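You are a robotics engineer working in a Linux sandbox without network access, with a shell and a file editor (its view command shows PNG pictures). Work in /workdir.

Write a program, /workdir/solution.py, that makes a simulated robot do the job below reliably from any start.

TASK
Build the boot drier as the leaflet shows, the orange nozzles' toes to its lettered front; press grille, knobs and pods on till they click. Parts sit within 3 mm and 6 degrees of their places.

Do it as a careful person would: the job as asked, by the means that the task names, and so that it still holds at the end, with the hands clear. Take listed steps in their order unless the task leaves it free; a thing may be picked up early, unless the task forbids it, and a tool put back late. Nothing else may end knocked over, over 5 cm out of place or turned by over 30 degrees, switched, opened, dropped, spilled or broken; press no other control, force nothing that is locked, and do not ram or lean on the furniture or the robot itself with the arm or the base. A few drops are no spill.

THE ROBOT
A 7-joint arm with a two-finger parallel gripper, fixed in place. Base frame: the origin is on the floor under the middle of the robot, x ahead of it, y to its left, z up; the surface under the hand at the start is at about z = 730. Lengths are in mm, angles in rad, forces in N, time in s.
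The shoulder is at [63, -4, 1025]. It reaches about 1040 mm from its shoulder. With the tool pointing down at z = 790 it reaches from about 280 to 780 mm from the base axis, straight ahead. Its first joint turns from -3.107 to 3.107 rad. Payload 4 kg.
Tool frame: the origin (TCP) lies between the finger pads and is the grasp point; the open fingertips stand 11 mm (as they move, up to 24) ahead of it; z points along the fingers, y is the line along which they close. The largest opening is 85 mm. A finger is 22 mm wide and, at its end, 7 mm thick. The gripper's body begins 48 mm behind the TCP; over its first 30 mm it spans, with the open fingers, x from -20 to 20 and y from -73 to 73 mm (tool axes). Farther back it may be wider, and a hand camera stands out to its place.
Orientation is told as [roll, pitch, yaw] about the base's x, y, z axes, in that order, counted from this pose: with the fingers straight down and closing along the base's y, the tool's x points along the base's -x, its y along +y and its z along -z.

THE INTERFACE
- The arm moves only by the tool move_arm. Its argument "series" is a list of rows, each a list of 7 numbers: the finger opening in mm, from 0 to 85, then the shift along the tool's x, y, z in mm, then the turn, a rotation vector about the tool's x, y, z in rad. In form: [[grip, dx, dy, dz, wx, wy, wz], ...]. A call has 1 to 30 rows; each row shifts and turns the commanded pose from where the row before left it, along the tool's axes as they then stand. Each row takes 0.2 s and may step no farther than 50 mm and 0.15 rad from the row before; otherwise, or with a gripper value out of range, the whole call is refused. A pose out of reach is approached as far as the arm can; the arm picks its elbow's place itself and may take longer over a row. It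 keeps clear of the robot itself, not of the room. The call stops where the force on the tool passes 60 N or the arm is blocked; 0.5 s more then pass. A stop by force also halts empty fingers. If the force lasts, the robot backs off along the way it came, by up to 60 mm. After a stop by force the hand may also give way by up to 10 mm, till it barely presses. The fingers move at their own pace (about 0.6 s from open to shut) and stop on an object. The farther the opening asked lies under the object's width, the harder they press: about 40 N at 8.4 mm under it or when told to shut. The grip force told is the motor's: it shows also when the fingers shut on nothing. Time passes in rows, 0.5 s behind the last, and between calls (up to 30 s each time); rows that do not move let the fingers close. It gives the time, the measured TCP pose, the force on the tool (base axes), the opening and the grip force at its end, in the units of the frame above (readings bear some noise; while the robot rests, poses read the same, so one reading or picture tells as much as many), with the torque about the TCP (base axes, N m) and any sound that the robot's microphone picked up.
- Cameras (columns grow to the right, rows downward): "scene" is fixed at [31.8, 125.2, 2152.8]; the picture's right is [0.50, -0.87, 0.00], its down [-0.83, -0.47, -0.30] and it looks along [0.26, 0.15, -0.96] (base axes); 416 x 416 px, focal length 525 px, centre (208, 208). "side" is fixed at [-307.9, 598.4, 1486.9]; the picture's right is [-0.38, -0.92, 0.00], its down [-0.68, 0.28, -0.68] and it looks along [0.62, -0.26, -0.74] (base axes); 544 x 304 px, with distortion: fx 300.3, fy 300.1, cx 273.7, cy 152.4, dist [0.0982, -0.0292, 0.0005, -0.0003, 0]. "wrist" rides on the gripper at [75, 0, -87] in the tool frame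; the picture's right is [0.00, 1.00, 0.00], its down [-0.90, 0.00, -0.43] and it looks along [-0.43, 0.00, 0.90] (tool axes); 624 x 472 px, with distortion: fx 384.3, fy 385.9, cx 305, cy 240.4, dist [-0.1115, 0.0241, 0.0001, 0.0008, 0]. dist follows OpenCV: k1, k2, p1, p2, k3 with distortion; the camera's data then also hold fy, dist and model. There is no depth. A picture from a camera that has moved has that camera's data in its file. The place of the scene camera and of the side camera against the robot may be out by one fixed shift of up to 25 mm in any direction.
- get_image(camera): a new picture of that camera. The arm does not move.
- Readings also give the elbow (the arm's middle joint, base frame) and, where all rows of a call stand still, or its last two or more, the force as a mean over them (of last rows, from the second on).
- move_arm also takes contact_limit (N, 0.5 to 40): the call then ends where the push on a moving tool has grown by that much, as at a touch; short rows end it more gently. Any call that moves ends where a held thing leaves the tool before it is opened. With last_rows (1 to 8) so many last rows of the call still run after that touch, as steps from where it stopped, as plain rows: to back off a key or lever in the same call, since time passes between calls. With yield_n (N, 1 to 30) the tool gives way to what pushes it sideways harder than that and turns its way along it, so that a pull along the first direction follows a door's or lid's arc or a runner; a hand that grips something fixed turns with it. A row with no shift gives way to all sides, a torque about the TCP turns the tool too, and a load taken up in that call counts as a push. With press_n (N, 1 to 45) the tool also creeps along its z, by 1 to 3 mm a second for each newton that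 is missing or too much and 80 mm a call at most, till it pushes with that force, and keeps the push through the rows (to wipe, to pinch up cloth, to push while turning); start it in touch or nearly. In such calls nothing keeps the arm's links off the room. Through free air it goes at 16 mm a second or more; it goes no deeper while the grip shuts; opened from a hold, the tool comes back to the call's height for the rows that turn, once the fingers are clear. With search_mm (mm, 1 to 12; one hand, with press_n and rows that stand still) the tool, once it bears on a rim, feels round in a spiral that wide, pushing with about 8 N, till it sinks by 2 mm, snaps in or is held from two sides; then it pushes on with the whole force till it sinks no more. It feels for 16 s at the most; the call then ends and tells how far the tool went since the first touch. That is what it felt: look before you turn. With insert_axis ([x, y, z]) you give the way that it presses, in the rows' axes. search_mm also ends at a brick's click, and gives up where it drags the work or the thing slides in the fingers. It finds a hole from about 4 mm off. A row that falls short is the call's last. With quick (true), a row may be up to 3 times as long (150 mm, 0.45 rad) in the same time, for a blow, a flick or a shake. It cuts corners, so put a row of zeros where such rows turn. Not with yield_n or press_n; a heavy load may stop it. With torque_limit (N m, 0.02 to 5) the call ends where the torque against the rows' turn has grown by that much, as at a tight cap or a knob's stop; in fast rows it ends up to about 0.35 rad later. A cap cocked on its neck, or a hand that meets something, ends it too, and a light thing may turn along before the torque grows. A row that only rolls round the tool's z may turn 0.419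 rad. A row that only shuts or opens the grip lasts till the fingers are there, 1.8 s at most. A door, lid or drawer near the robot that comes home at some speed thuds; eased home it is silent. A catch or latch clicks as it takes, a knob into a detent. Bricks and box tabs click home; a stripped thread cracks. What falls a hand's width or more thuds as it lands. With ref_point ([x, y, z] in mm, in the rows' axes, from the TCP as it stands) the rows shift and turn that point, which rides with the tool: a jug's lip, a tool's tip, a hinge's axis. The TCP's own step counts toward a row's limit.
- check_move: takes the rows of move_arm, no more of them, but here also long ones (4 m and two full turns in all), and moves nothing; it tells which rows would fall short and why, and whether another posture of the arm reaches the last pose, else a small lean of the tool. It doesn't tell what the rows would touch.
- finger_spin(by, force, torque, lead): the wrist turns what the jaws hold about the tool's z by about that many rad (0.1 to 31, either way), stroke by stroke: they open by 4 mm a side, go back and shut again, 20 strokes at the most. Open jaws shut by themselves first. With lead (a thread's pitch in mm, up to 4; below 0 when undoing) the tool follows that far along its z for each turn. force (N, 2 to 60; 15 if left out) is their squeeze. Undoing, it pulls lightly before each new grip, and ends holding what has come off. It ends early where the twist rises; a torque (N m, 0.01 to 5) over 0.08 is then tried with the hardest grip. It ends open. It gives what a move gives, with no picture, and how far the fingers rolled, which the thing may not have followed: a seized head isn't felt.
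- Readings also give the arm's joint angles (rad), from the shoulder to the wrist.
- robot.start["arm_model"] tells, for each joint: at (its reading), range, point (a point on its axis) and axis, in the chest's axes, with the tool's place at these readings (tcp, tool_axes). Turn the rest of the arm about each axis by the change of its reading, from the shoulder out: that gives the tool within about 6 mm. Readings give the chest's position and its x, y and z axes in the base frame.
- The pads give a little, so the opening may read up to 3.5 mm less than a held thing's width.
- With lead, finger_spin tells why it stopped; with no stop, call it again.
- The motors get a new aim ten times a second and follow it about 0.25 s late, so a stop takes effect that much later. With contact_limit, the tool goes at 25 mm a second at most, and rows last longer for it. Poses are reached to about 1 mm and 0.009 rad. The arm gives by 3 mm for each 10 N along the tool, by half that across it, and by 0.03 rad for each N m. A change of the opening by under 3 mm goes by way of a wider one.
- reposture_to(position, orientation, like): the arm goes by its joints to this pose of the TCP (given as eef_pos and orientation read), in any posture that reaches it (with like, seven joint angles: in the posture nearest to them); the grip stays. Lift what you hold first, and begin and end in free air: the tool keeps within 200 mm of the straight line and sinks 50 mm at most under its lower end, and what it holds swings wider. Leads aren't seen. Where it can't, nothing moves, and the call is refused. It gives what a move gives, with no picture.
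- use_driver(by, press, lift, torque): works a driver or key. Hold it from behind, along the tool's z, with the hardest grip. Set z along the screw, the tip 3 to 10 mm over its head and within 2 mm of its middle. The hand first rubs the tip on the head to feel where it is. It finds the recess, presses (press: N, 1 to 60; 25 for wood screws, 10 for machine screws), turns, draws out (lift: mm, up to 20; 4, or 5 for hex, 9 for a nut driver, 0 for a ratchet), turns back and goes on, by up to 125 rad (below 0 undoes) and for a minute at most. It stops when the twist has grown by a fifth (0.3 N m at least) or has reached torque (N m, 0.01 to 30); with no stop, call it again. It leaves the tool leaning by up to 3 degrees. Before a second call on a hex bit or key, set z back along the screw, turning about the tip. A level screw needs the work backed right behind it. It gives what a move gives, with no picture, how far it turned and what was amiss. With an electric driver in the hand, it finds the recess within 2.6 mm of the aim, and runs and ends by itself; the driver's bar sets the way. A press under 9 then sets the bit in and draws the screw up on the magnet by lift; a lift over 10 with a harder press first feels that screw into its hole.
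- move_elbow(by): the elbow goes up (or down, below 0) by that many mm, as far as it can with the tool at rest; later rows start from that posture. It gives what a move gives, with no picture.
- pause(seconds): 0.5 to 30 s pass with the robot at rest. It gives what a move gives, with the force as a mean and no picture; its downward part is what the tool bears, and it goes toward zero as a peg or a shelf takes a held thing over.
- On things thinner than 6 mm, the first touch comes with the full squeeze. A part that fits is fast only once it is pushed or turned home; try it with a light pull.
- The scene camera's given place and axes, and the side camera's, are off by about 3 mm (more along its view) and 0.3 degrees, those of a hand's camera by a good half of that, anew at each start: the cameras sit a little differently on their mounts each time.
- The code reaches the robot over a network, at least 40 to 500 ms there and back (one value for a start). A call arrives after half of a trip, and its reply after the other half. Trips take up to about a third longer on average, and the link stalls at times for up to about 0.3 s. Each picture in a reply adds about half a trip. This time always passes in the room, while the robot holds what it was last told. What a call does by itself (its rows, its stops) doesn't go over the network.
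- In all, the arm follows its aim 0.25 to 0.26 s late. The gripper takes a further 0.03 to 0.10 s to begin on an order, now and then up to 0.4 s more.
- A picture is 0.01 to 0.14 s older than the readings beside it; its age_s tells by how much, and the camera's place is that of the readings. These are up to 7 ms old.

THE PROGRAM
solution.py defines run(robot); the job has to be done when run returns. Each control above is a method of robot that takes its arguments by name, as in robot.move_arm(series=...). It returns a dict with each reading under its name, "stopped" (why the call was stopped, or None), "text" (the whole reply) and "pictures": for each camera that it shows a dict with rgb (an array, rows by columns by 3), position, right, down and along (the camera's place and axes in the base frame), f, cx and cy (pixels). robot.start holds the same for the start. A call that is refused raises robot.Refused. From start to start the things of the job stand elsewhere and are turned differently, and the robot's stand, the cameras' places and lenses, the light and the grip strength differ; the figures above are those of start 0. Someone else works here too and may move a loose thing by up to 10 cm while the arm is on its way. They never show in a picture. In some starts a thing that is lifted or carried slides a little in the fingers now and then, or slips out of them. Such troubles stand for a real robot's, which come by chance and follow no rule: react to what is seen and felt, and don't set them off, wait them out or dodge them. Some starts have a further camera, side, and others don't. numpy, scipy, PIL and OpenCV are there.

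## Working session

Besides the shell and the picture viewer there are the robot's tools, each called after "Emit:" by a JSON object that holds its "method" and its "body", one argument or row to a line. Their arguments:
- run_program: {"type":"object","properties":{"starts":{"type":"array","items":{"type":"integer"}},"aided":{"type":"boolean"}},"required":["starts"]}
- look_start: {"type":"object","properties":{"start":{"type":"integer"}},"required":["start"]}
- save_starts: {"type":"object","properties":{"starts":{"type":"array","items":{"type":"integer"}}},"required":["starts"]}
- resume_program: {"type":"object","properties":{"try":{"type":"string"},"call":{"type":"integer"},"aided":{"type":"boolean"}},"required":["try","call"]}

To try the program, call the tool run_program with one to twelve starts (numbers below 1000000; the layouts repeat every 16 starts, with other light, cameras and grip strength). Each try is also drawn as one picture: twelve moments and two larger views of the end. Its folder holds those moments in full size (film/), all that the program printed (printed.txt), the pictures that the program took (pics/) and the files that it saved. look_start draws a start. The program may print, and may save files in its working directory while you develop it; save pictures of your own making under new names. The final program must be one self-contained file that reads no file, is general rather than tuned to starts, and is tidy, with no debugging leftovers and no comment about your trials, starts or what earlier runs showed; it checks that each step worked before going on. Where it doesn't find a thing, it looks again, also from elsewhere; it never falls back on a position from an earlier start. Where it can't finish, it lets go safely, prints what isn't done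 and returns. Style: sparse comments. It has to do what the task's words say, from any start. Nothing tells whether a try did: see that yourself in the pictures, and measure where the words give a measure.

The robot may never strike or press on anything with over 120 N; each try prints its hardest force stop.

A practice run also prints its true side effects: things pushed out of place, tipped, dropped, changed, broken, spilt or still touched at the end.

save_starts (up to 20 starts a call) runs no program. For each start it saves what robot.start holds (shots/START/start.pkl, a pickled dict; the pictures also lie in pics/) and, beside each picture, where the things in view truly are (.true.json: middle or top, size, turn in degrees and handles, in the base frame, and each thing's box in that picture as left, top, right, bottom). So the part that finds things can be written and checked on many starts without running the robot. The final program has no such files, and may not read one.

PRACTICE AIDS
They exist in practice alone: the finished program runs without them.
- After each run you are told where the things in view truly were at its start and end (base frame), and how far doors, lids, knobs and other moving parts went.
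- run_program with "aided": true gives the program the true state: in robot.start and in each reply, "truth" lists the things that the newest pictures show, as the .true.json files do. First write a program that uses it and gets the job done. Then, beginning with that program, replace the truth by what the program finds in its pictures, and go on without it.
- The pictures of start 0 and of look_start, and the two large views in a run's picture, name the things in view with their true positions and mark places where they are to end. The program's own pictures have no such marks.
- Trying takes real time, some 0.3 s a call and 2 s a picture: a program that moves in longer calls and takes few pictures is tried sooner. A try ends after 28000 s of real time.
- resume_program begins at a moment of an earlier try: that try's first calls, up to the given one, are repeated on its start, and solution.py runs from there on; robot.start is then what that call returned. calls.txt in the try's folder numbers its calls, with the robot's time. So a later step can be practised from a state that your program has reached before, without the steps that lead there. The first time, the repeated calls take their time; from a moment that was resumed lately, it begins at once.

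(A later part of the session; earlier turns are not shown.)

```bash
cd /workdir && cat src/p4*
```

```text
# ---------------------------------------------------------------- moving

UPPER_ARM, FOREARM, WRIST = 420.8, 314.3, 310.0


class Trouble(Exception):
    pass


class Short(Trouble):
    """The arm cannot go all the way, though it has touched nothing."""


class Arm:
    def __init__(self, robot):
        self.robot, self.grip, self.width, self.heard = robot, 85.0, None, ''
        self.bias, self.sightings = np.zeros(3), 0
        joints = np.array(robot.start['arm_model']['point'])
        self.shoulder = np.array([*joints[0, :2], joints[1, 2]]) + robot.start['chest position']
        self.read(robot.start)

    def read(self, reply):
        self.p = self.bias + reply['eef_pos']
        self.R = Rotation.from_euler('xyz', reply['orientation']).as_matrix() @ DOWN
        self.opening, self.roll = reply['opening'], reply['joint angles'][6] + np.pi
        self.reply, self.stopped, self.cramped = reply, reply['stopped'], "robot's body" in reply['text']
        self.heard += str(reply.get('heard', ''))

    def agree(self, p):
        """Learns the offset between the readings and the tool's place as the camera's data give it."""
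        self.sightings += 1
        change = (p - self.p) / min(self.sightings, 6)
        self.bias, self.p = self.bias + change, self.p + change

    def rest(self):
        self.read(self.robot.pause(seconds=0.5))
        self.check_hold()

    def azimuth(self, p):
        return np.arctan2(p[1] - self.shoulder[1], p[0] - self.shoulder[0])

    def links(self, p, R):
        """With the elbow up: the wrist's place from the shoulder, the level way out to it, the forearm's direction."""
        wrist = p - WRIST * R[:, 2] - self.shoulder
        reach, out = norm(wrist), wrist * [1, 1, 0] / norm(wrist[:2])
        slope = angle(Z, wrist) + np.arccos(np.clip((reach ** 2 + FOREARM ** 2 - UPPER_ARM ** 2)
                                                    / (2 * reach * FOREARM), -1, 1))
        return wrist, out, out * np.sin(slope) + Z * np.cos(slope)

    def posture(self, p, R):
        """The wrist's distance and bend, the forearm's twist, the hand's roll and the elbow's lead."""
        wrist, out, forearm = self.links(p, R)
        hinge, elbow = cross(forearm, R[:, 2]), wrist - FOREARM * forearm
        roll = np.arctan2(cross(R[:, 1], hinge) @ R[:, 2], hinge @ R[:, 1]) % TAU
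        return norm(wrist), angle(forearm, R[:, 2]), angle(cross(Z, out), hinge), roll, elbow @ out

    def forearm_room(self, p, R, bodies):
        """The forearm's least distance from the bodies, allowing for an elbow that swings aside."""
        if (p - WRIST * R[:, 2])[2] > TABLE_Z + 325:
            return 60
        (wrist, _, forearm), back = self.links(p, R), np.arange(40, 250, 40)
        tall = [body for body in bodies if not isinstance(body.shape, Kind) or body.p[2] > TABLE_Z + 50]
        return (distance(tall, self.shoulder + wrist - np.outer(back, forearm)) - 42 - 0.3 * back).min()

    def strain(self, p, R):
        """How awkward a pose is for the arm; infinite where it is out of reach."""
        reach, bend, twist, roll, lead = self.posture(p, R)
        if not (250 < reach < 730 and 0.3 < bend < 1.95 and twist < 1.7 and abs(roll - np.pi) < 2.65):
            return np.inf
        return max(0, reach - 700, 280 - reach, 60 - lead) / 30 + max(0, abs(roll - np.pi) - 2.1) * 2 + 0.3 * twist

    def straighten(self):
        """Raises an elbow that has drifted aside, and brings back a shoulder that has turned over."""
        azimuth = self.azimuth(self.p - WRIST * self.R[:, 2])
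        lead, aside, _ = (self.reply['elbow'] - self.shoulder) @ upright(azimuth)
        with contextlib.suppress(self.robot.Refused):
            if lead > 60 and self.reply['joint angles'][1] < 0:
                self.call(self.rows([(self.p + max(0, TABLE_Z + 370 - self.p[2]) * Z, self.R)]))
                self.rest()
                like = [float(q) for q in (azimuth, 0.6, 0, 1.2, 0, 1.4, self.posture(self.p, self.R)[3] - np.pi)]
                self.read(self.robot.reposture_to(position=self.reply['eef_pos'],
                                                  orientation=self.reply['orientation'], like=like))
            elif abs(aside) > 125:
                self.read(self.robot.move_elbow(by=200))

    def duck(self, clear):
        """Gains room from the robot's body, with the elbow or else by a small move whose poses are clear."""
        elbow, mark = np.array(self.reply['elbow']), self.polar(self.p, self.R, self.roll)
        with contextlib.suppress(self.robot.Refused):
            self.read(self.robot.move_elbow(by=-20))
        if norm(elbow - self.reply['elbow']) < 30:
            for change in ([-0.3 * np.sign(mark[0]), 0, 0], [0, 0, -30], [0, -30, 0], [0, 30, 0]):
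                poses = [self.pose(step) for step in self.legs(mark, mark + [*change, 0, 0, 0])]
                if clear(poses) and 'fall short' not in self.robot.check_move(series=self.rows(poses))['text']:
                    return self.follow(poses)

    def polar(self, p, R, roll):
        """A pose as azimuth, radius, height, yaw and tilt about the arm's first axis, the yaw nearest to roll."""
        azimuth = self.azimuth(p)
        R = upright(-azimuth) @ R @ DOWN
        axis = cross(Z, R[:, 2])
        tilt = axis / (norm(axis) + 1e-12) * angle(Z, R[:, 2])
        yaw = roll + wrap(rotvec(turn(-tilt) @ R)[2] - roll)
        return np.array([azimuth, norm((p - self.shoulder)[:2]), p[2], yaw, tilt[0], tilt[1]])

    def pose(self, polar):
        """The inverse of polar, drawn in or out to where the wrist reaches."""
        azimuth, radius, z, yaw, *tilt = polar
        R = upright(azimuth) @ turn([*tilt, 0]) @ upright(yaw) @ DOWN
        p = np.array([*(self.shoulder + upright(azimuth) @ X * radius)[:2], z])
        wrist = p - WRIST * R[:, 2] - self.shoulder
        near, far = (np.sqrt(max(limit ** 2 - wrist[2] ** 2, 1)) for limit in (250, 730))
        p[:2] += wrist[:2] * (np.clip(norm(wrist[:2]), near, far) / norm(wrist[:2]) - 1)
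        return p, R

    def ends(self, p, R):
        return self.polar(self.p, self.R, self.roll), self.polar(p, R, self.posture(p, R)[3])

    @staticmethod
    def legs(*marks):
        """Polar poses a row apart from mark to mark, with a halt at each."""
        poses = []
        for u, v in itertools.pairwise(marks):
            d = v - u
            n = max(norm([d[0] * max(u[1], v[1]), d[1], d[2]]) / 42, (abs(d[0] + d[3]) + norm(d[4:])) / 0.13)
            if n > 0.02:
                poses += [*np.linspace(u, v, int(n) + 2)[1:], v.copy()]
        return poses

    def arc(self, p, R, level=0.0, veer=0.0):
        """Poses that swing about the arm's first axis to a goal, at no less than a level."""
        a, b = self.ends(p, R)
        tops = [end + [veer, 0, max(level - end[2], 0), 0, 0, 0] for end in (a, b)]
        return [self.pose(mark) for mark in self.legs(a, *tops, b)] + [(p, R)]

    def rows(self, poses, step=48.0):
        rows, (p0, R0) = [], (self.p, self.R)
        for p, R in poses:
            shift, spin = p - p0, rotvec(R0.T @ R)
            n = int(max(norm(shift) / step, norm(spin) / 0.145)) + 1
            for i in range(n):
                rows.append([float(v) for v in (self.grip, *(shift / n @ R0 @ turn(spin * i / n)), *(spin / n))])
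            p0, R0 = p, R
        return rows

    def call(self, rows, **options):
        try:
            self.read(self.robot.move_arm(series=rows, **options))
        except self.robot.Refused as refusal:
            raise Trouble(refusal)
        if self.width and 'left the tool' in str(self.stopped):
            self.rest()
        self.check_hold()

    def check_hold(self):
        if self.width and self.opening < self.width - 7:
            self.width = None
            raise Trouble('it slipped out of the fingers')

    def follow(self, poses, step=48.0):
        rows = self.rows(poses, step)
        for i in range(0, len(rows), 30):
            self.call(rows[i:i + 30])
            if self.cramped or 'out of reach' in self.reply['text']:
                break
            if self.stopped:
                raise Trouble(self.stopped)
        p, R = poses[-1]
        if norm(p - self.p) > 15 or norm(rotvec(self.R.T @ R)) > 0.06:
            raise Short('the arm fell short')

    def shift(self, p, step=20.0):
        self.follow([(p, self.R)] * 2, step)

    def feel(self, p, limit, R=None, step=5.0):
        """Goes slowly toward a place and tells whether something was touched on the way."""
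        rows = self.rows([(p, self.R if R is None else R)], max(step, norm(p - self.p) / 28))
        self.call(rows, contact_limit=limit)
        return self.stopped is not None

    def search(self):
        """Feels round on a rim for the way down."""
        self.call([[self.grip] + [0.0] * 6] * 2, press_n=10, search_mm=5, insert_axis=(-self.R[2]).tolist())
        self.feel(self.p - 3 * Z, 4)

    def wipe(self, stroke):
        self.call(self.rows([(self.p, self.R)] * 3 + [(self.p + stroke, self.R)], 4), press_n=6)

    def fingers(self, grip):
        self.grip, self.width = float(grip), None
        self.call([[self.grip] + [0.0] * 6] * 2)


def clearance(points, p, R, bodies):
    """The least distance from the bodies, up to 60 mm, of points that ride with the tool."""
    points = points @ R.T + p
    low, high = points.min(0) - 160, points.max(0) + 160
    near = [b for b in bodies if not isinstance(b.shape, Kind) or ((b.p > low) & (b.p < high)).all()]
    return min(distance(near, points).min(), 60)


def crowding(points, p, R, bodies):
    """A cost for little room about the hand, infinite where it would touch."""
    if clearance(points, p, R, bodies) < 1.5:
        return np.inf
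    return (max(0, 9 - clearance(points, p + 6 * Z, R, bodies)) / 3) ** 2


def cheapest(options, extra, patience=400, enough=400):
    """The option (cost, ...) with the least sum of its cost and extra(*rest), as (sum, result of extra)."""
    best = (np.inf, None)
    for cost, *rest in sorted(options, key=lambda option: option[0])[:patience]:
        if cost >= best[0] - 0.15 or not enough:
            break
        more, result = extra(*rest)
        enough -= int(more < np.inf)
        if cost + more < best[0]:
            best = (cost + more, result)
    return best
```

```bash
cd /workdir && cat src/p6*
```

```text
# ---------------------------------------------------------------- the job

class Job:
    def __init__(self, robot):
        self.robot, self.arm, self.eye = robot, Arm(robot), Eye()
        self.steps, self.failed, self.berths = leaflet_steps(), [], []
        self.jams, self.bumps, self.combs, self.stroke = 0, 0, 0, np.zeros(3)
        self.world = self.planner = self.sector = None
        self.hold, self.held_view, self.stale = None, None, False

    def todo(self):
        return [slot for slot in self.steps if self.world is None or slot not in self.world.placed]

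    def uncovered(self):
        """The filled slots whose parts can still be taken off."""
        tops = {slot.at: slot for slot in self.steps if slot in self.world.placed}
        return [slot for slot in tops.values() if not slot.kind.clicks]

    def held(self):
        return self.hold.carried(self.arm.p, self.arm.R)

    def hand(self, opening):
        points = hand_points(round(opening), round(opening))
        return np.vstack([points, self.hold.world(self.hold.shape.corners)]) if self.hold else points

    def go(self, p, R, grip=85.0):
        """Travels to a pose; empty fingers take the given opening as soon as there is room."""
        arm, planner = self.arm, self.planner
        arm.straighten()
        if not self.hold and grip != arm.grip:
            rises = [rise for rise in range(0, 200, 15)
                     if clearance(self.hand(grip), arm.p + rise * Z, arm.R, self.world.parts()) > 8]
            if rises and rises[0]:
                self.go(arm.p + rises[0] * Z, arm.R, arm.grip)
            arm.grip = grip
        points = self.hand(arm.width or arm.grip)
        for tries_left in (3, 2, 1, 0):
            low = self.hold and not self.stale and planner.low_route(p, R, points)
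            try:
                return arm.follow(low or (planner.route(p, R, points) if planner else arm.arc(p, R)))
            except Short:
                if not (tries_left and arm.cramped):
                    raise
            arm.duck(lambda poses: not planner or planner.lack(points, poses) == 0)

    # ---- looking

    def look(self):
        self.arm.rest()
        view = View(self.robot.get_image(camera='wrist')['pictures']['wrist'], self.eye, self.arm.opening)
        self.arm.agree(view.hand[0])
        if self.world and self.world.belied_by(view, [self.held()] if self.hold else []):
            self.stale = True
        return view

    def look_from(self, poses):
        views = []
        for pose in filter(None, poses):
            with contextlib.suppress(Short):
                self.go(*pose)
            views.append(self.look())
        return views

    def find_sector(self, tray):
        """The azimuths to sweep: over the tray if it is known, else over the felt that the overhead camera shows."""
        if tray:
            a, b, _ = tray.shape.solids[0][1]
            spots = tray.world(grid(np.arange(-a, a, 10), np.arange(-b, b, 10), [0]))
        else:
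            view = View(self.robot.get_image(camera='scene')['pictures']['scene'], Eye())
            rows, columns = np.nonzero(ndimage.binary_erosion(felt_mask(view.rgb), np.ones((3, 3))))
            if len(rows) < 500:
                return self.arm.azimuth(self.arm.p) + np.array([-0.6, 0.6])
            spots = view.on_plane(np.c_[columns, rows], TABLE_Z + TRAY_HEIGHT)
            spots = spots[norm(spots - np.median(spots, 0)) < 640]
        return np.percentile(self.arm.azimuth(spots.T), [0.5, 99.5]) + [0.18, -0.18]

    def stations(self, radius=560):
        """Poses high over the table, there and back again with the camera on the other side."""
        azimuths = np.linspace(*self.sector, 5)
        stops = [(a, np.pi / 2) for a in azimuths] + [(a, 1.5 * np.pi) for a in azimuths[::-1]]
        return [((self.arm.shoulder + upright(azimuth) @ X * radius) * [1, 1, 0] + (TABLE_Z + 370) * Z,
                 upright(azimuth + yaw) @ turn(Y * 0.15) @ DOWN)
                for azimuth, yaw in (stops if self.arm.roll < np.pi else stops[::-1])]

    def comb(self):
        """Closer views of the whole table, from another side each time."""
        tray, (a, b, _) = self.world.tray, self.world.tray.shape.solids[0][1]
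        sight = tray.R @ upright(2.4 * self.combs) @ turn(X * 0.4 * (self.combs > 0)) @ -Z
        self.combs += 1
        return self.look_from(self.planner.vantage(tray.world([x, y, 0]), sight, 280)
                              for y, way in ((-b - 20, 1), (0, -1), (b + 40, 1))
                              for x in np.linspace(-a - 60, a + 60, 7)[::way])

    def close_views(self, part):
        axis = part.R[:, 2]
        heading = np.arctan2(axis[1], axis[0]) if part.lean > 0.2 else self.arm.azimuth(part.p)
        return self.look_from(self.planner.vantage(part.middle, upright(heading + a) @ turn(Y * 0.65) @ -Z, 190)
                              for a in (0, np.pi / 2, np.pi))

    def get_bearings(self):
        """Finds tray and base, calibrates the camera on them and finds the parts."""
        views, base, self.sector = [], None, self.find_sector(None)
        for radius in (560, 470, 620):
            views += self.look_from(self.stations(radius))
            felt = np.vstack([np.log(v.smooth + 8)[felt_mask(v.rgb) & (v.open > 0)][::20] for v in views])
            self.eye.felt = np.median(felt, 0) if len(felt) > 1000 else None
            tray = None if self.eye.felt is None else find_tray(views)
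            base = tray and find_base(views, tray)
            swept, self.sector = self.sector, self.find_sector(tray)
            if base and np.abs(self.sector - swept).max() < 0.3:
                break
            for view in views:
                view.cache.clear()
        if not base:
            raise Trouble('the base is nowhere to be seen')
        self.world = World(views, tray, calibrate(base, views))
        self.planner = Planner(self.arm, self.world)
        self.take_stock(views)

    def follow_base(self, views, hiding=()):
        """Keeps up with a nudged base; tells whether the views show it about where it was."""
        world = self.world
        before = settle_base(world.base, views, world, hiding, ())
        after = settle_base(world.base, views, world, hiding, (12, 8, 5, 3, 2) if before.score < 0.6 else ())
        studs = np.c_[FRONT + REAR, np.zeros(4)]
        if after.score > max(before.score + 0.12, 0.4) and norm(after.world(studs) - before.world(studs)).max() > 2.2:
            world.move_base(after)
        return max(before.score, after.score) > 0.3

    def regain_base(self):
        """Takes views of the whole table, and finds the base in them wherever it now stands."""
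        world, views = self.world, self.look_from(self.stations())
        if not self.follow_base(views):
            base = spot_base(views, world.tray, world.placed)
            base = base and settle_base(base, views, world, (), (8, 6, 4, 3, 2, 2))
            if not base or base.score < 0.33:
                raise Trouble('the base is nowhere to be seen')
            world.move_base(base)
        return views

    def take_stock(self, views, seeds=()):
        """Finds the parts that are still needed, combing the table if the views lack some."""
        world = self.world
        for more in (list, self.comb):
            views = views + more()
            wanted = collections.Counter(slot.kind for slot in self.todo())
            wanted.subtract(part.shape for part in world.loose)
            find_parts(+wanted, seeds, views, world, world.tray.p, 620)
            if len(world.loose) >= len(self.todo()):
                break

    def survey(self):
        """Looks anew at the base, at what is on its posts, and at the loose parts."""
        world, views, todo = self.world, self.regain_base(), self.todo()
        on_posts = [self.inspect(slot) for slot in self.uncovered() if not self.sits(slot, views, 1.0)]
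        on_posts += [self.inspect(slot) for slot in todo
                     if slot.kind is todo[0].kind and find_on_post(slot, views, world).score > LIKELY]
        seeds, world.loose = world.loose, [part for part in on_posts if part]
        self.take_stock(views, seeds)
        self.stale = False

    def sits(self, slot, views, limit):
        part = find_on_post(slot, views, self.world)
        return part.score > LIKELY and misfit(part, slot.body(self.world)) < limit

    def inspect(self, slot):
        """Settles from close views whether a slot is filled; a part that sits amiss on it is loose, and returned."""
        world, seat = self.world, slot.body(self.world)
        world.placed[slot] = seat
        part = find_on_post(slot, self.close_views(seat), world)
        if part.score > LIKELY and misfit(part, seat) < 0.8 and not slot.kind.clicks:
            return None
        del world.placed[slot]
        if part.score > LIKELY:
            part.examined = part.score > SURE
            world.loose.append(part)
            return part

    def examine(self, part):
        """Looks closely at a loose part."""
        world, views = self.world, self.close_views(part)
        if views:
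            world.loose.remove(part)
            centred = part.seen_from(part.middle, np.eye(3))
            seeds = [centred.carried(part.middle, turn(tilt)) for tilt in (np.zeros(3), *CIRCLE[::12] * 0.44)]
            found = find_parts({part.shape: 1}, seeds, views, world, part.middle, 70, close=True)
            if not found:
                world.ghosts.append(part)
                raise Trouble(f'the {part.shape.name} is not where it was')
            part = found[0]
        part.examined = True
        return part

    # ---- handling

    def choose(self, slot):
        """The handiest loose part for a slot, with its grasp if there is one; what lies on the base comes first."""
        world, plans = self.world, []
        parts = list(filter(world.on_base, world.loose)) or [part for part in world.loose if part.shape is slot.kind]
        for part in sorted(parts, key=lambda part: (not world.stands(part), norm(part.p - world.base.p))):
            if world.doubts(part) and not part.examined:
                part = self.examine(part)
            plans.append((*self.planner.grasp(part, slot if part.shape is slot.kind else None, self.failed), part))
            if plans[-1][0] < 9:
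                break
        if not plans:
            raise Trouble(f'no {slot.kind.name} is to be seen')
        return min(plans, key=lambda plan: plan[0])[1:]

    def shove(self, part):
        """Moves a part some way toward the open; tells whether there was a way."""
        arm, plan = self.arm, not self.post_of(part) and self.planner.shove(part, self.stroke)
        if plan:
            p, R, self.stroke, behind = plan
            self.go(p + 45 * Z, R, 0)
            arm.fingers(0)
            if not arm.feel(p + 6 * Z, 6):
                touched = arm.feel(p if behind else p - 8 * Z, 4, step=2)
                if behind and not touched:
                    arm.feel(p + self.stroke, 6)
                elif touched and not behind:
                    arm.wipe(self.stroke)
            part.p = part.p + (arm.p - p) * [1, 1, 0] * (0.9 if behind else 0.6)
            part.score, part.examined = 0.0, False
            arm.shift(arm.p + 45 * Z)
        return bool(plan)

    def make_room(self, part):
        """Sets a neighbour of a part aside; tells whether there was one to take."""
        world = self.world
        slots = {world.placed[slot]: slot for slot in self.uncovered() if world.on_base(part)}
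        column = part.middle + np.outer([0, 50, 100], Z)
        gaps = {other: other.distance(column).mean() for other in [*world.loose, *slots]}
        for other in sorted(gaps, key=gaps.get):
            grasp = other is not part and gaps[other] < 150 and self.planner.grasp(other, None, self.failed, [part])[1]
            if grasp:
                if other in slots:
                    world.loose.append(world.placed.pop(slots[other]))
                self.carry(grasp, other, None)
                return True
        return False

    def unjam(self, part):
        """Helps the hand get at a hemmed-in part, mostly by shoving it."""
        self.jams, self.bumps = self.jams + 1, 0
        if not any(remedy(part) for remedy in (self.shove, self.make_room)[::1 if self.jams % 4 else -1]):
            raise Trouble(f'the {part.shape.name} is out of reach')

    def post_of(self, part):
        """The empty slot that a part is on or over, if any."""
        return next((slot for slot in self.todo()
                     if slot.kind is part.shape and norm((slot.body(self.world).p - part.p)[:2]) < 20), None)

    def pick(self, grasp, part):
        """Takes a part, unless the last look at it calls for a closer one first."""
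        arm, world, name = self.arm, self.world, part.shape.name
        self.go(*grasp.pose(grasp.back), grasp.opening)
        view, screens = self.look(), world.screens(part)
        seen = sight_part(grasp.part, view, screens)
        odd = seen.score < 0.5 or norm(seen.p - part.p) > 2.5 or looks_flipped(seen, [view], screens)
        if odd and seen.score > 0.25 and not part.examined:
            self.examine(part)
            return False
        if seen.score < 0.25 or norm(seen.p - part.p) > 4:
            part.examined = False
            raise Trouble(f'the {name} is not where it was')
        grasp.part = seen
        p, R = grasp.pose()
        self.failed.append((p, R))
        if self.stale and len(self.failed) == 1:
            raise Trouble('some other part has been moved')
        arm.follow([grasp.pose(grasp.back)] * 2)
        for back in (16, 6, 0):
            if arm.feel(p - back * R[:, 2], 5, R if back > 6 else None):
                self.bumps += 1
                raise Trouble(f'the fingers met something on the way to the {name}')
        arm.fingers(0)
        if abs(arm.opening - grasp.width + 0.7) > 3:
            arm.fingers(grasp.opening)
            raise Trouble(f'the fingers missed the {name}')
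        world.loose.remove(part)
        self.held_view, self.berths = self.look(), []
        self.hold, arm.width = measure_hold(grasp, self.held_view, world), arm.opening
        if not self.lift():
            raise Trouble(f'the {name} is stuck')
        return True

    def lift(self):
        """Raises the held part off its floor or its post, if it comes."""
        part = self.held()
        slot = self.post_of(part)
        rise = self.world.base.p[2] + slot.mouth + Planner.HOVER - part.p[2] if slot else 30
        return rise < 2 or not self.arm.feel(self.arm.p + rise * Z, 7)

    def track(self):
        """Measures anew how the held part sits in the fingers, and tells how far it has slid."""
        view, hold = self.look(), self.hold
        self.hold, self.held_view = track_hold(hold, self.held_view, view, self.world), view
        return norm(self.hold.p - hold.p)

    def hover(self, goal, height):
        p, R = goal.holder(self.hold)
        self.go(p + height * Z, R)
        return self.track()

    def lower(self, goal, height, limit=6.0, align=False):
        """Takes the held part's foot to a height above a goal; tells whether it touched something first."""
        R = goal.holder(self.hold)[1] if align else self.arm.R
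        shift = goal.p + height * Z - R @ self.hold.p - self.arm.p
        shift[:2] *= max(0.4, 1 - 0.6 / (norm(shift[:2]) + 1e-6))  # a small error is mostly the arm's scatter
        return self.arm.feel(self.arm.p + shift, limit, R)

    def line_up(self, slot):
        """Brings the held part just above its slot, and returns the pose in which it is to end."""
        world, kind = self.world, slot.kind
        for _ in range(4):
            slack = 0 if kind.clicks else 4  # loose fits may sink home by themselves
            goal = self.planner.seat(slot, self.hold, round(self.arm.width), world.bodies(), slack)[1]
            if goal is None:
                raise Trouble(f'the {kind.name} sits badly in the fingers')
            slid = self.hover(goal, slot.mouth - slot.seat + Planner.HOVER)
            if not self.follow_base([self.held_view], [self.held()]):
                self.regain_base()
                self.hover(Body(kind, slot.body(world).p, goal.R), slot.mouth - slot.seat + Planner.HOVER)
            if slid < 2 and norm(slot.body(world).p - goal.p) < 0.1:
                return goal
        raise Trouble(f'the {kind.name} could not be lined up')

    def push_home(self, slot, goal):
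        """Lowers the held part onto its seat, feeling for the way where it bears on a rim."""
        def hangs(above):
            return 'snap' not in arm.heard and self.held().p[2] > goal.p[2] + above

        arm, mouth = self.arm, slot.mouth - slot.seat
        arm.heard = ''
        for ledge, stop in [(mouth, 0)] if slot.shoulder is None else [(mouth, 58), (slot.shoulder - slot.seat, 0)]:
            for above in (7, 4, 2):
                if self.lower(goal, ledge + above, align=above > 5):
                    break
            self.lower(goal, stop or -3)
            if hangs(stop + 2.5):
                self.track()
            if hangs(stop + 2.5):
                arm.search()
                self.lower(goal, stop or -3)
            if hangs((ledge + stop) / 2):
                return False
        if slot.kind.clicks and 'snap' not in arm.heard:
            arm.feel(arm.p - 14 * Z, 16, step=2)
        return 'snap' in arm.heard or not slot.kind.clicks

    def let_go(self):
        arm, part = self.arm, self.held()
        arm.fingers(min(arm.width + Planner.RELEASE + 2, 85))
        self.hold = None
        behind = max(0, -((part.world(part.shape.corners) - arm.p) @ arm.R[:, 2]).min())
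        arm.shift(arm.p - arm.R[:, 2] * (behind + 42))
        return part

    def insert(self, slot):
        """Fits the held part, lets go of it and checks how it sits."""
        world = self.world
        for _ in range(3):
            if self.push_home(slot, self.line_up(slot)) or not self.lift():
                break
            self.track()
        else:
            raise Trouble('it did not go home')
        part = self.let_go()
        seat = world.placed[slot] = slot.body(world)
        part = sight_placed(part, seat, self.look(), world.screens(seat))
        if part.score > 0.5 and misfit(part, seat) < 0.55:
            world.placed[slot] = part
        elif not slot.kind.clicks and not self.inspect(slot) and slot not in world.placed:
            raise Trouble('it did not stay in its place')

    def put_down(self, goal):
        """Leaves the held part on the tray; if it stops short in a second place too, it just hangs lower than seen."""
        self.berths.append(goal)
        self.hover(goal, 25)
        self.lower(goal, 8, 4, align=True)
        self.lower(goal, -8, 4)
        gap = (self.hand(self.arm.width) @ self.arm.R[2]).min() + self.arm.p[2] - self.world.tray.p[2]
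        if gap > 10 and len(self.berths) < 2:
            raise Trouble('something is in the way')
        self.world.loose.append(self.let_go())

    def carry(self, grasp, part, slot):
        if self.pick(grasp, part):
            if grasp.direct:
                self.insert(slot)
            else:
                self.put_down(grasp.goal)

    def attempt(self, slot):
        grasp, part = self.choose(slot)
        if grasp and self.bumps < 2:
            self.carry(grasp, part, slot)
        elif part.examined:
            self.unjam(part)
        else:
            self.examine(part)
        if slot in self.world.placed:
            self.failed, self.bumps, self.stroke = [], 0, np.zeros(3)
            if self.stale:
                raise Trouble('it is on, but some other part has been moved')

    def recover(self):
        """Gets the hand empty and clear."""
        arm, world = self.arm, self.world
        arm.rest()
        if not arm.width:
            self.hold = None
            if clearance(self.hand(arm.opening), arm.p, arm.R, world.parts()) < 20 or arm.p[2] < world.base.p[2] + 40:
                arm.shift(arm.p - arm.R[:, 2] * 60)
        elif len(self.berths) < 4 and self.lift():
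            self.track()
            self.put_down(self.planner.berth(self.hold, round(arm.width), world.bodies() + self.berths))
        else:
            arm.feel(np.r_[arm.p[:2], world.floor(arm.p)], 4)
            self.let_go()

    def work(self):
        self.get_bearings()
        rounds, upset = collections.Counter(), False
        while True:
            slot = next(iter(self.todo()), None)
            rounds[slot] += 1
            if rounds[slot] > 20:
                raise Trouble('too many setbacks')
            try:
                if slot and not upset:
                    self.attempt(slot)
                    continue
                if upset:
                    self.recover()
                self.survey()
                if not self.todo():
                    return
                upset = False
            except (Trouble, ValueError) as trouble:
                print(f'{slot.label if slot else "last look"}: {trouble}')
                upset = True

    def withdraw(self):
        """Ends with the hand empty and high over the table."""
        for _ in range(6 if self.world else 0):
            try:
                self.recover()
                return self.go(*self.stations()[0])
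            except (Trouble, ValueError) as trouble:
                print('withdrawing:', trouble)


def run(robot):
    job = Job(robot)
    for stage in (job.work, job.withdraw):
        try:
            stage()
        except Exception as trouble:
            print('Stopped:', trouble)
    left = ', '.join(slot.label for slot in job.todo())
    print(f'Not done: {left}.' if left else 'The boot drier is built.')
```

```bash
cd /workdir && cat src/p5*
```

```text
# ---------------------------------------------------------------- planning

class Slot:
    """A place in the assembly: the foot's seat in the base's frame and the height at which it first engages."""

    def __init__(self, label, kind, at, seat, mouth, on=None, shoulder=None):
        self.label, self.kind, self.at, self.seat, self.mouth = label, kind, at, seat, mouth
        self.on, self.shoulder = on, shoulder

    def body(self, world):
        p = world.base.world([*self.at, self.seat])
        if self.on in world.placed:
            p[:2] = world.placed[self.on].p[:2]
        return Body(self.kind, p, upright(rotvec(world.base.R)[2] - np.pi / 2))


def leaflet_steps():
    sides = ('left', 'right')
    names = [f'{row} {side}' for row in ('rear', 'front') for side in sides]
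    risers = [Slot(f'{name} riser', RISER, at, 0, 20) for name, at in zip(names, REAR + FRONT)]
    extensions = [Slot(f'{side} extension', EXTENSION, s.at, 75, 95, s) for side, s in zip(sides, risers)]
    return ([Slot('blue knob', BLUE_KNOB, TIME, 0, 12.5), Slot('red knob', RED_KNOB, HEAT, 0, 12.5),
             Slot('filter', FILTER, (0, 0), 0, 9.5)]
            + [Slot(f'{side} pod', POD, at, 0, 12) for side, at in zip(sides, SOCKETS)]
            + [Slot('grille', GRILLE, (0, 0), 0, 18)] + risers
            + [Slot(f'{name} cup', CUP, s.at, 26, 95, s, shoulder=75) for name, s in zip(names, risers)]
            + extensions + [Slot(f'{side} cone', CONE, s.at, 75, 95, s) for side, s in zip(sides, risers[2:])]
            + [Slot(f'{side} boot', BOOT, s.at, 130, 150, s) for side, s in zip(sides, extensions)])


class Grasp:
    """A way to take a part: its pose in the tool's frame, the opening to come with, and where it is to go."""

    def __init__(self, part, hold, width, opening, back):
        self.part, self.hold, self.width, self.opening, self.back = part, hold, width, opening, back
        self.goal, self.direct = None, False

    def pose(self, back=0.0):
        p, R = self.part.holder(self.hold)
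        return p - back * R[:, 2], R


def floor_poses(hold, width, stance):
    """How a held part can be left on a floor at the origin: standing (stance 0), lying (1) or upside down (2).

    Each pose comes with the hand's lean; a round part left aslant rocks onto its foot.
    """
    kind, poses = hold.shape, []
    slant = 0.45 * np.arctan2(2 * kind.radius, kind.height)
    for lean in ([0, slant, -slant][:3 if kind.round else 1], [kind.lying, -kind.lying], [np.pi] * kind.round)[stance]:
        part = Body(kind, np.zeros(3), turn((Y if kind.round else X) * lean))
        part.p -= [*part.middle[:2], part.world(kind.corners)[:, 2].min()]
        p, R = part.holder(hold)
        if R[2, 2] < -0.45 and (hand_points(width, width) @ R[2]).min() + p[2] > 1.5:
            poses.append((np.arccos(min(-R[2, 2], 1)), part))
    return poses


Grip = collections.namedtuple('Grip', 'cost hold width tips leans')


@functools.lru_cache(maxsize=None)
def grips_for(kind):
    """The ways to hold a kind of part, each with the least lean of the hand that leaves it in each stance."""
    ways, grips = [], []
    for rank, grip in enumerate(kind.grips):
        spins = [0] if kind.round else np.arange(24) * TAU / 24 if rank else (0, np.pi)
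        ways += [(2 * (rank > 0), upright(spin) @ turn(Y * tilt), 0, *grip)
                 for spin in spins for tilt in np.arange(48) * TAU / 48]
    if kind.round and kind.height < 76:  # by its two ends, also off its axis
        ways += [(3 + abs(aside) / 4, turn(Y * np.pi / 2) @ upright(side * np.pi / 2), aside, kind.height / 2,
                  kind.height, 4) for side in (-1, 1) for aside in (-6, 0, 6)]
    for cost, R, aside, site, width, depth in ways:
        for less in range(0, depth, 3):
            hold = Body(kind, [aside, 0, tip_ahead(width) - depth + less] - site * (R @ DOWN)[2], (R @ DOWN).T)
            if hold.distance(hand_points(width + 4, width)).min() > 0.5:
                leans = [min([lean for lean, _ in floor_poses(hold, width, stance)], default=np.inf)
                         for stance in range(3)]
                tips = grid([-11, 11], [-width / 2 - 10, width / 2 + 10], [tip_ahead(width)]) - hold.p
                grips.append(Grip(cost + 0.3 * less, hold, width, tips, leans))
    return grips


class Planner:
    HOVER, RELEASE = 14, 14
    TILTS = np.vstack([np.zeros(3), CIRCLE[::6] * 0.22, CIRCLE[::6] * 0.44])

    def __init__(self, arm, world):
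        self.arm, self.world = arm, world

    def effort(self, p, R, others):
        cost = self.arm.strain(p, R)
        return cost if cost < np.inf and self.arm.forearm_room(p, R, others) > 0 else np.inf

    @staticmethod
    def grips_on(part):
        """The grips that come to a part from above, as (cost, part turned about its axis, grip)."""
        grips, turns = grips_for(part.shape), [part.R]
        if part.shape.round:
            level = part.R.T @ cross(Z, part.R[:, 2])
            first = np.arctan2(-level[0], level[1]) if norm(level) > 0.1 else 0.0
            turns = [part.R @ upright(first + spin) for spin in np.arange(24) * TAU / 24]
        ups = np.einsum('gij,tj->tgi', [grip.hold.R for grip in grips], np.array(turns)[:, 2])
        leans, slopes = np.arccos(np.clip(-ups[..., 2], -1, 1)), np.abs(ups[..., 1])
        tips = np.einsum('tgi,gki->tgk', ups, [grip.tips for grip in grips]).min(2)
        above = tips > (part.shape.corners @ part.R[2]).min() + 1
        parts = [Body(part.shape, part.p, R) for R in turns]
        return [(grips[g].cost + 1.5 * leans[t, g] + 3 * slopes[t, g], parts[t], grips[g])
                for t, g in np.argwhere((leans < 1.07) & (slopes < 0.62) & above)]

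    def reach_for(self, part, grip, others):
        """The cost of coming to a grip, with the grasp."""
        (p, R), width = part.holder(grip.hold), grip.width
        top = max(self.world.tray.p[2] + 103, part.world(part.shape.corners)[:, 2].max() + 22)
        back = np.clip((top - p[2]) / -R[2, 2] + 25, 55, 135)
        cost = max(self.effort(q, R, others) for q in (p, p - back * R[:, 2], p + 45 * Z))
        best = (np.inf, None)
        if cost < np.inf:  # the camera should see the part, before and in the grip
            sight = np.linspace(grip.hold.middle, [CAMERA, CAMERA - back * Z], 12)[2:].reshape(-1, 3)
            cost += np.clip(2 - clearance(sight, p, R, others) / 3, 0, 4)
        for spare, extra in ((6, 2), (10, 0.7), (18, 0)) if cost < np.inf else ():
            opening = min(width + spare, 85)
            points = hand_points(opening, width)
            total = cost + extra + crowding(points, p, R, others)
            if total == np.inf:
                break
            on_the_way = (p - k * R[:, 2] for k in (10, 22, 0.6 * back, back))
            if total < best[0] and all(clearance(points, q, R, others) > 2 and clearance(points, q, R, [part]) > 0.5
                                       for q in on_the_way):
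                best = (total, Grasp(part, grip.hold, width, opening, back))
        return best

    def leave_cost(self, goal, hold, width, rise, others):
        p, R = goal.holder(hold)
        cost = max(self.effort(q, R, others) for q in (p, p + rise * Z, p - 70 * R[:, 2]))
        if cost == np.inf or R[2, 2] > -0.45 or clearance(hand_points(width, width), p, R, others) < 0.8:
            return np.inf, None
        points = hand_points(min(width + self.RELEASE, 85), width)
        if any(clearance(points, p - back * R[:, 2], R, others) < 3 for back in (35, 70)):
            return np.inf, None
        return cost + crowding(points, p, R, others), goal

    def seat(self, slot, hold, width, others, slack):
        """The best turn of a held part in its slot, if the hand stays higher by slack."""
        seat, hold, options = slot.body(self.world), Body(slot.kind, hold.p + slack * Z, hold.R), []
        for spin in np.arange(16) * TAU / 16 if slot.kind.round else [0]:
            goal = Body(slot.kind, seat.p, upright(spin) @ seat.R)
            p, R = goal.holder(hold)
            options.append((norm((p + R @ CAMERA - self.world.base.p)[:2]) / 200, goal))
        rise = slot.mouth - slot.seat + self.HOVER + 10
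        return cheapest(options, lambda goal: self.leave_cost(goal, hold, width, rise, others))

    def free_spots(self, part, others, shun, tries=0):
        """Roomy places on the tray, away from its front edge, each with a cost; the choice varies with the tries."""
        tray = self.world.tray
        a, b, _ = tray.shape.solids[0][1] - 50
        spots = tray.world(grid(np.arange(-a, a, 20), np.arange(-b, b, 20), [0]))
        room = distance([body for body in others if body is not tray and body is not self.world.table], spots + 12 * Z)
        room = np.minimum(room, distance(shun, spots) - 90) - np.hypot(*part.shape.corners[:, :2].T).max()
        cost = np.abs(norm((spots - self.arm.shoulder)[:, :2]) - 470) / 90 + norm(spots - part.p) / 400
        cost, chosen = cost + np.maximum(0, 75 - room) / 14 + np.maximum(0, -tray.local(spots)[:, 1]) / 45, []
        for i in np.argsort(cost + np.random.default_rng(tries).uniform(0, tries, len(cost))):
            if room[i] > 12 and len(chosen) < 24 and all(norm(spots[i] - spot) > 55 for _, spot in chosen):
                chosen.append((cost[i], spots[i]))
        return chosen

    def onward(self, part, stance, others, patience=40):
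        """The cost of taking a part up so that it can be left in a better stance."""
        options = [option for option in self.grips_on(part) if min(option[2].leans[:stance]) < 0.95]
        return cheapest(options, lambda turned, grip: self.reach_for(turned, grip, others), patience, 3)[0]

    def rest(self, hold, width, spots, stance, others, known):
        """The best pose on a free spot in which to leave a held part for a better grasp; known caches onward."""
        kind, options = hold.shape, []
        for (lean, part), (cost, spot), spin in itertools.product(floor_poses(hold, width, stance), spots,
                                                                  np.arange(12) * TAU / 12):
            goal, out = part.carried(spot, upright(spin)), upright(self.arm.azimuth(spot)) @ X
            if not stance:
                cost += 2 * goal.lean if kind.round else 2 * max(0, goal.R[:, 0] @ out + 0.3)
            options.append((cost + 2 * lean ** 2, goal))

        def check(goal):
            if distance(others, goal.world(kind.corners) + 16 * Z).min() < 12:
                return np.inf, None
            key = (*goal.p.round(), *goal.R[:, 2 if kind.round else 0].round(1))
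            cost = known.get(key, 0) + self.leave_cost(goal, hold, width, 45, others)[0]
            if stance and cost < np.inf and key not in known:
                known[key] = self.onward(goal, stance, others) / 2
                cost += known[key]
            return cost, goal

        return cheapest(options, check, 800, 10)

    def berth(self, hold, width, others):
        """A pose in which to be rid of a held part: in the best stance, else turned as it is."""
        part = hold.carried(self.arm.p, self.arm.R)
        spots = self.free_spots(part, others, [])
        if not spots:
            raise Trouble('there is no room to put it down')
        lowest = min(part.world(part.shape.corners)[:, 2].min(),
                     (hand_points(width, width) @ self.arm.R[2]).min() + self.arm.p[2])
        part.p = part.p + spots[0][1] - [*part.middle[:2], lowest]
        return next(filter(None, (self.rest(hold, width, spots, stance, others, {})[1] for stance in range(3))), part)

    def grasp(self, part, slot, failed=(), shun=()):
        """Plans to take a part straight to its slot, if any, or else to where it can be taken up better."""
        others, known = self.world.bodies(without=part), {}
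        grips, spots = self.grips_on(part), self.free_spots(part, others, shun, len(failed))
        starts, ends = {}, {}

        def whole(i, stance):
            _, turned, grip = grips[i]
            if i not in starts:
                starts[i] = self.reach_for(turned, grip, others)
            cost, grasp = starts[i]
            if grasp is None:
                return np.inf, None
            key = (grip.hold, stance)
            if key not in ends:
                ends[key] = (self.seat(slot, grip.hold, grip.width, others, -1.2 * slot.kind.clicks) if stance is None
                             else self.rest(grip.hold, grip.width, spots, stance, others, known))
            grasp = copy.copy(grasp)
            grasp.goal, grasp.direct = ends[key][1], stance is None
            p, R = grasp.pose()
            cost += 3 * sum(norm(p - q) < 30 and abs(R[:, 1] @ Q[:, 1]) > 0.9 for q, Q in failed)
            return cost + ends[key][0] + 0.08 * abs(self.arm.posture(p, R)[3] - self.arm.roll), grasp

        best = (np.inf, None)
        for stance, price in [(None, 0)] * bool(slot) + [(0, 9), (1, 20), (2, 31)]:
            if best[0] > price + 4:
                options = []
                for i, (cost, _, grip) in enumerate(grips):
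                    tilt = angle(grip.hold.R[:, 2], -Z)
                    if stance is None and tilt < 0.55 and (grip.cost < 2 or not part.shape.clicks):
                        options.append((cost + 2.5 * tilt, i, stance))
                    elif stance is not None and grip.leans[stance] < np.inf:
                        options.append((price + cost + grip.leans[stance] ** 2, i, stance))
                found = cheapest(options, whole, 1500, 150 if stance is None else 20)
                best = found if found[0] < best[0] else best
        return best

    def ways_out(self, part, others):
        """The directions and lengths by which a part can slide to where it is easy to grasp, the shortest first."""
        world, corners = self.world, part.world(part.shape.corners) + 3 * Z
        least, ways = min(distance(others, corners).min(), 1) - 1, CIRCLE[::3] @ world.base.R.T

        def handy(shift):
            return self.onward(Body(part.shape, part.p + shift, part.R), 3, others, 2000) < 9

        for length in range(20, 460, 20):
            ways = [way for way in ways if distance(others, corners + way * length).min() > least - 0.05 * length
                    and world.on_table((part.middle + way * (length + 40))[:2])
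                    and world.floor(part.middle + way * (length + 15)) > world.floor(part.middle) - 20]
            yield from ((way, length) for way in ways if handy(way * length) and handy(way * length * 1.1))

    def shove(self, part, last):
        """Plans a stroke of the shut fingers that moves a hemmed-in part, from behind it or else on its top."""
        others, points, options = self.world.bodies(without=part), hand_points(0, 0), []
        corners, floor = part.world(part.shape.corners), self.world.floor(part.middle)
        top = corners[corners[:, 2] > corners[:, 2].max() - 2]
        top = np.r_[(top.min(0) + top.max(0))[:2] / 2, corners[:, 2].max()]
        tilts = np.vstack([self.TILTS, CIRCLE[::6] * 0.11])
        for way, length in itertools.islice(self.ways_out(part, others), 10):
            rear = part.middle + way * (((corners - part.middle) @ way).min() - 18)
            rolls = part.shape.round * norm(cross(part.R[:, 2], way)[2:]) ** 2
            tips = [(z / 20, [*rear[:2], floor + z], min(length + 15, 60), True) for z in (5, 15)
                    if floor + z < top[2] - 5] + [(8 - 6 * rolls, top, 30, False)]
            for (cost, tip, stroke, behind), tilt, yaw in itertools.product(tips, tilts, np.arange(8) * TAU / 8):
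                R = upright(np.arctan2(way[1], way[0])) @ turn(tilt) @ upright(yaw) @ DOWN
                cost += length / 50 + 3 * norm(tilt) + abs(np.sin(2 * yaw)) + 8 * (way @ last < 0)
                options.append((cost, tip - R[:, 2] * tip_ahead(0), R, way * stroke, behind))

        def check(p, R, stroke, behind):
            cost = 0
            for share, rise in itertools.product((0, 0.5, 1), (0, 20, 45)):
                q = p + share * stroke + rise * Z
                cost = max(cost, self.effort(q, R, others) + crowding(points, q, R, others))
                if cost == np.inf or (behind and not share and clearance(points, q, R, [part]) < 2):
                    return np.inf, None
            return cost, (p, R, stroke, behind)

        return cheapest(options, check, 5000)[1]

    def vantage(self, target, sight, span):
        """A clear pose from which the camera sees a target from span away, along about that sight."""
        arm, options, points = self.arm, [], hand_points(85, 85)
        bodies, azimuth = self.world.bodies(), arm.azimuth(target)
        for tilt, yaw, extra in itertools.product(self.TILTS, np.arange(1, 12) * TAU / 12, (0, 50)):
            R = upright(azimuth) @ turn(tilt) @ upright(yaw) @ DOWN
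            cost = 3 * angle(R @ SIGHT, sight) + 0.4 * norm(tilt) + extra / 70 + 0.1 * abs(yaw - arm.roll)
            options.append((cost, target - R @ (SIGHT * (span + extra) + CAMERA), R))

        def check(p, R):
            cost, line = arm.strain(p, R), np.linspace(target, p + R @ CAMERA, 12)[2:]
            if cost == np.inf or clearance(points, p, R, bodies) < 20 or p[2] < self.world.tray.p[2] + 105:
                return np.inf, None
            return 0.4 * cost + 3 * (distance(bodies, line).min() < 0), (p, R)

        return cheapest(options, check)[1]

    def room(self, points, p, R):
        bodies = self.world.bodies()
        return min(clearance(points, p, R, bodies), self.arm.forearm_room(p, R, bodies) + 15)

    def lack(self, points, poses):
        """By how much the room along a way falls short; infinite where it would touch."""
        poses = [(self.arm.p, self.arm.R)] + poses
        run = np.cumsum([0] + [norm(a[0] - b[0]) + 60 * norm(rotvec(a[1].T @ b[1]))
                               for a, b in itertools.pairwise(poses)])
        room = np.array([self.room(points, *pose) for pose in poses])
        wanted = np.minimum(20, np.minimum(room[0] + 0.2 * run, room[-1] + 0.2 * (run[-1] - run)) - 2)
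        return np.maximum(wanted - room, 0).sum() if (room > np.minimum(wanted, 0)).all() else np.inf

    def route(self, p, R, points):
        """The lowest arc to a pose that keeps the points of the hand clear, also of a part that stands unseen."""
        arm, low = self.arm, min(p[2], self.arm.p[2])
        if norm((p - arm.p)[:2]) > 45 or norm(rotvec(arm.R.T @ R)) > 0.5:
            low = max(low, self.world.tray.p[2] + 108 - min((points @ Q[2]).min() for Q in (R, arm.R)))
        tried, inward = [], np.sign(arm.azimuth(self.world.tray.p) - arm.azimuth(p))
        for veer, level in itertools.product((0, 0.15 * inward), low + np.arange(0, 300, 25)):
            poses = arm.arc(p, R, level, veer)
            tried.append((self.lack(points, poses) + 60 * abs(veer), poses))
            if tried[-1][0] == 60 * abs(veer):
                break
        cost, poses = min(tried, key=lambda way: way[0])
        if cost == np.inf:
            raise Short('there is no clear way')
        return poses

    def low_route(self, p, R, points):
        """A way, if there is one, that keeps a load low and off the table's edge, so that a fall does not lose it."""
        arm, tray, options = self.arm, self.world.tray, []
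        a, b = arm.ends(p, R)
        for inward in (0, 60):
            marks = np.array([a] + arm.legs(a, arm.polar(arm.p + inward * tray.R[:, 1], arm.R, arm.roll),
                                            np.r_[b[:2], a[2], b[3:]]))
            for i in range(len(marks)):
                while self.room(points, *arm.pose(marks[i])) < 20 and marks[i, 2] < a[2] + 300:
                    marks[max(i - 1, 0):, 2] = marks[i, 2] + 8
            way = arm.legs(a, marks[0]) + [*marks[1:]] + arm.legs(marks[-1], b)
            poses = [arm.pose(mark) for mark in way] + [(p, R)]
            _, depth, height = tray.local(np.array([q for q, _ in poses])).T
            depth = depth + tray.shape.solids[0][1][1] + 30
            options.append((np.exp(-depth / (0.5 * height)).sum() + 0.01 * len(poses), poses))
        return next((poses for _, poses in sorted(options, key=lambda option: option[0])
                     if self.lack(points, poses) == 0), None)
```

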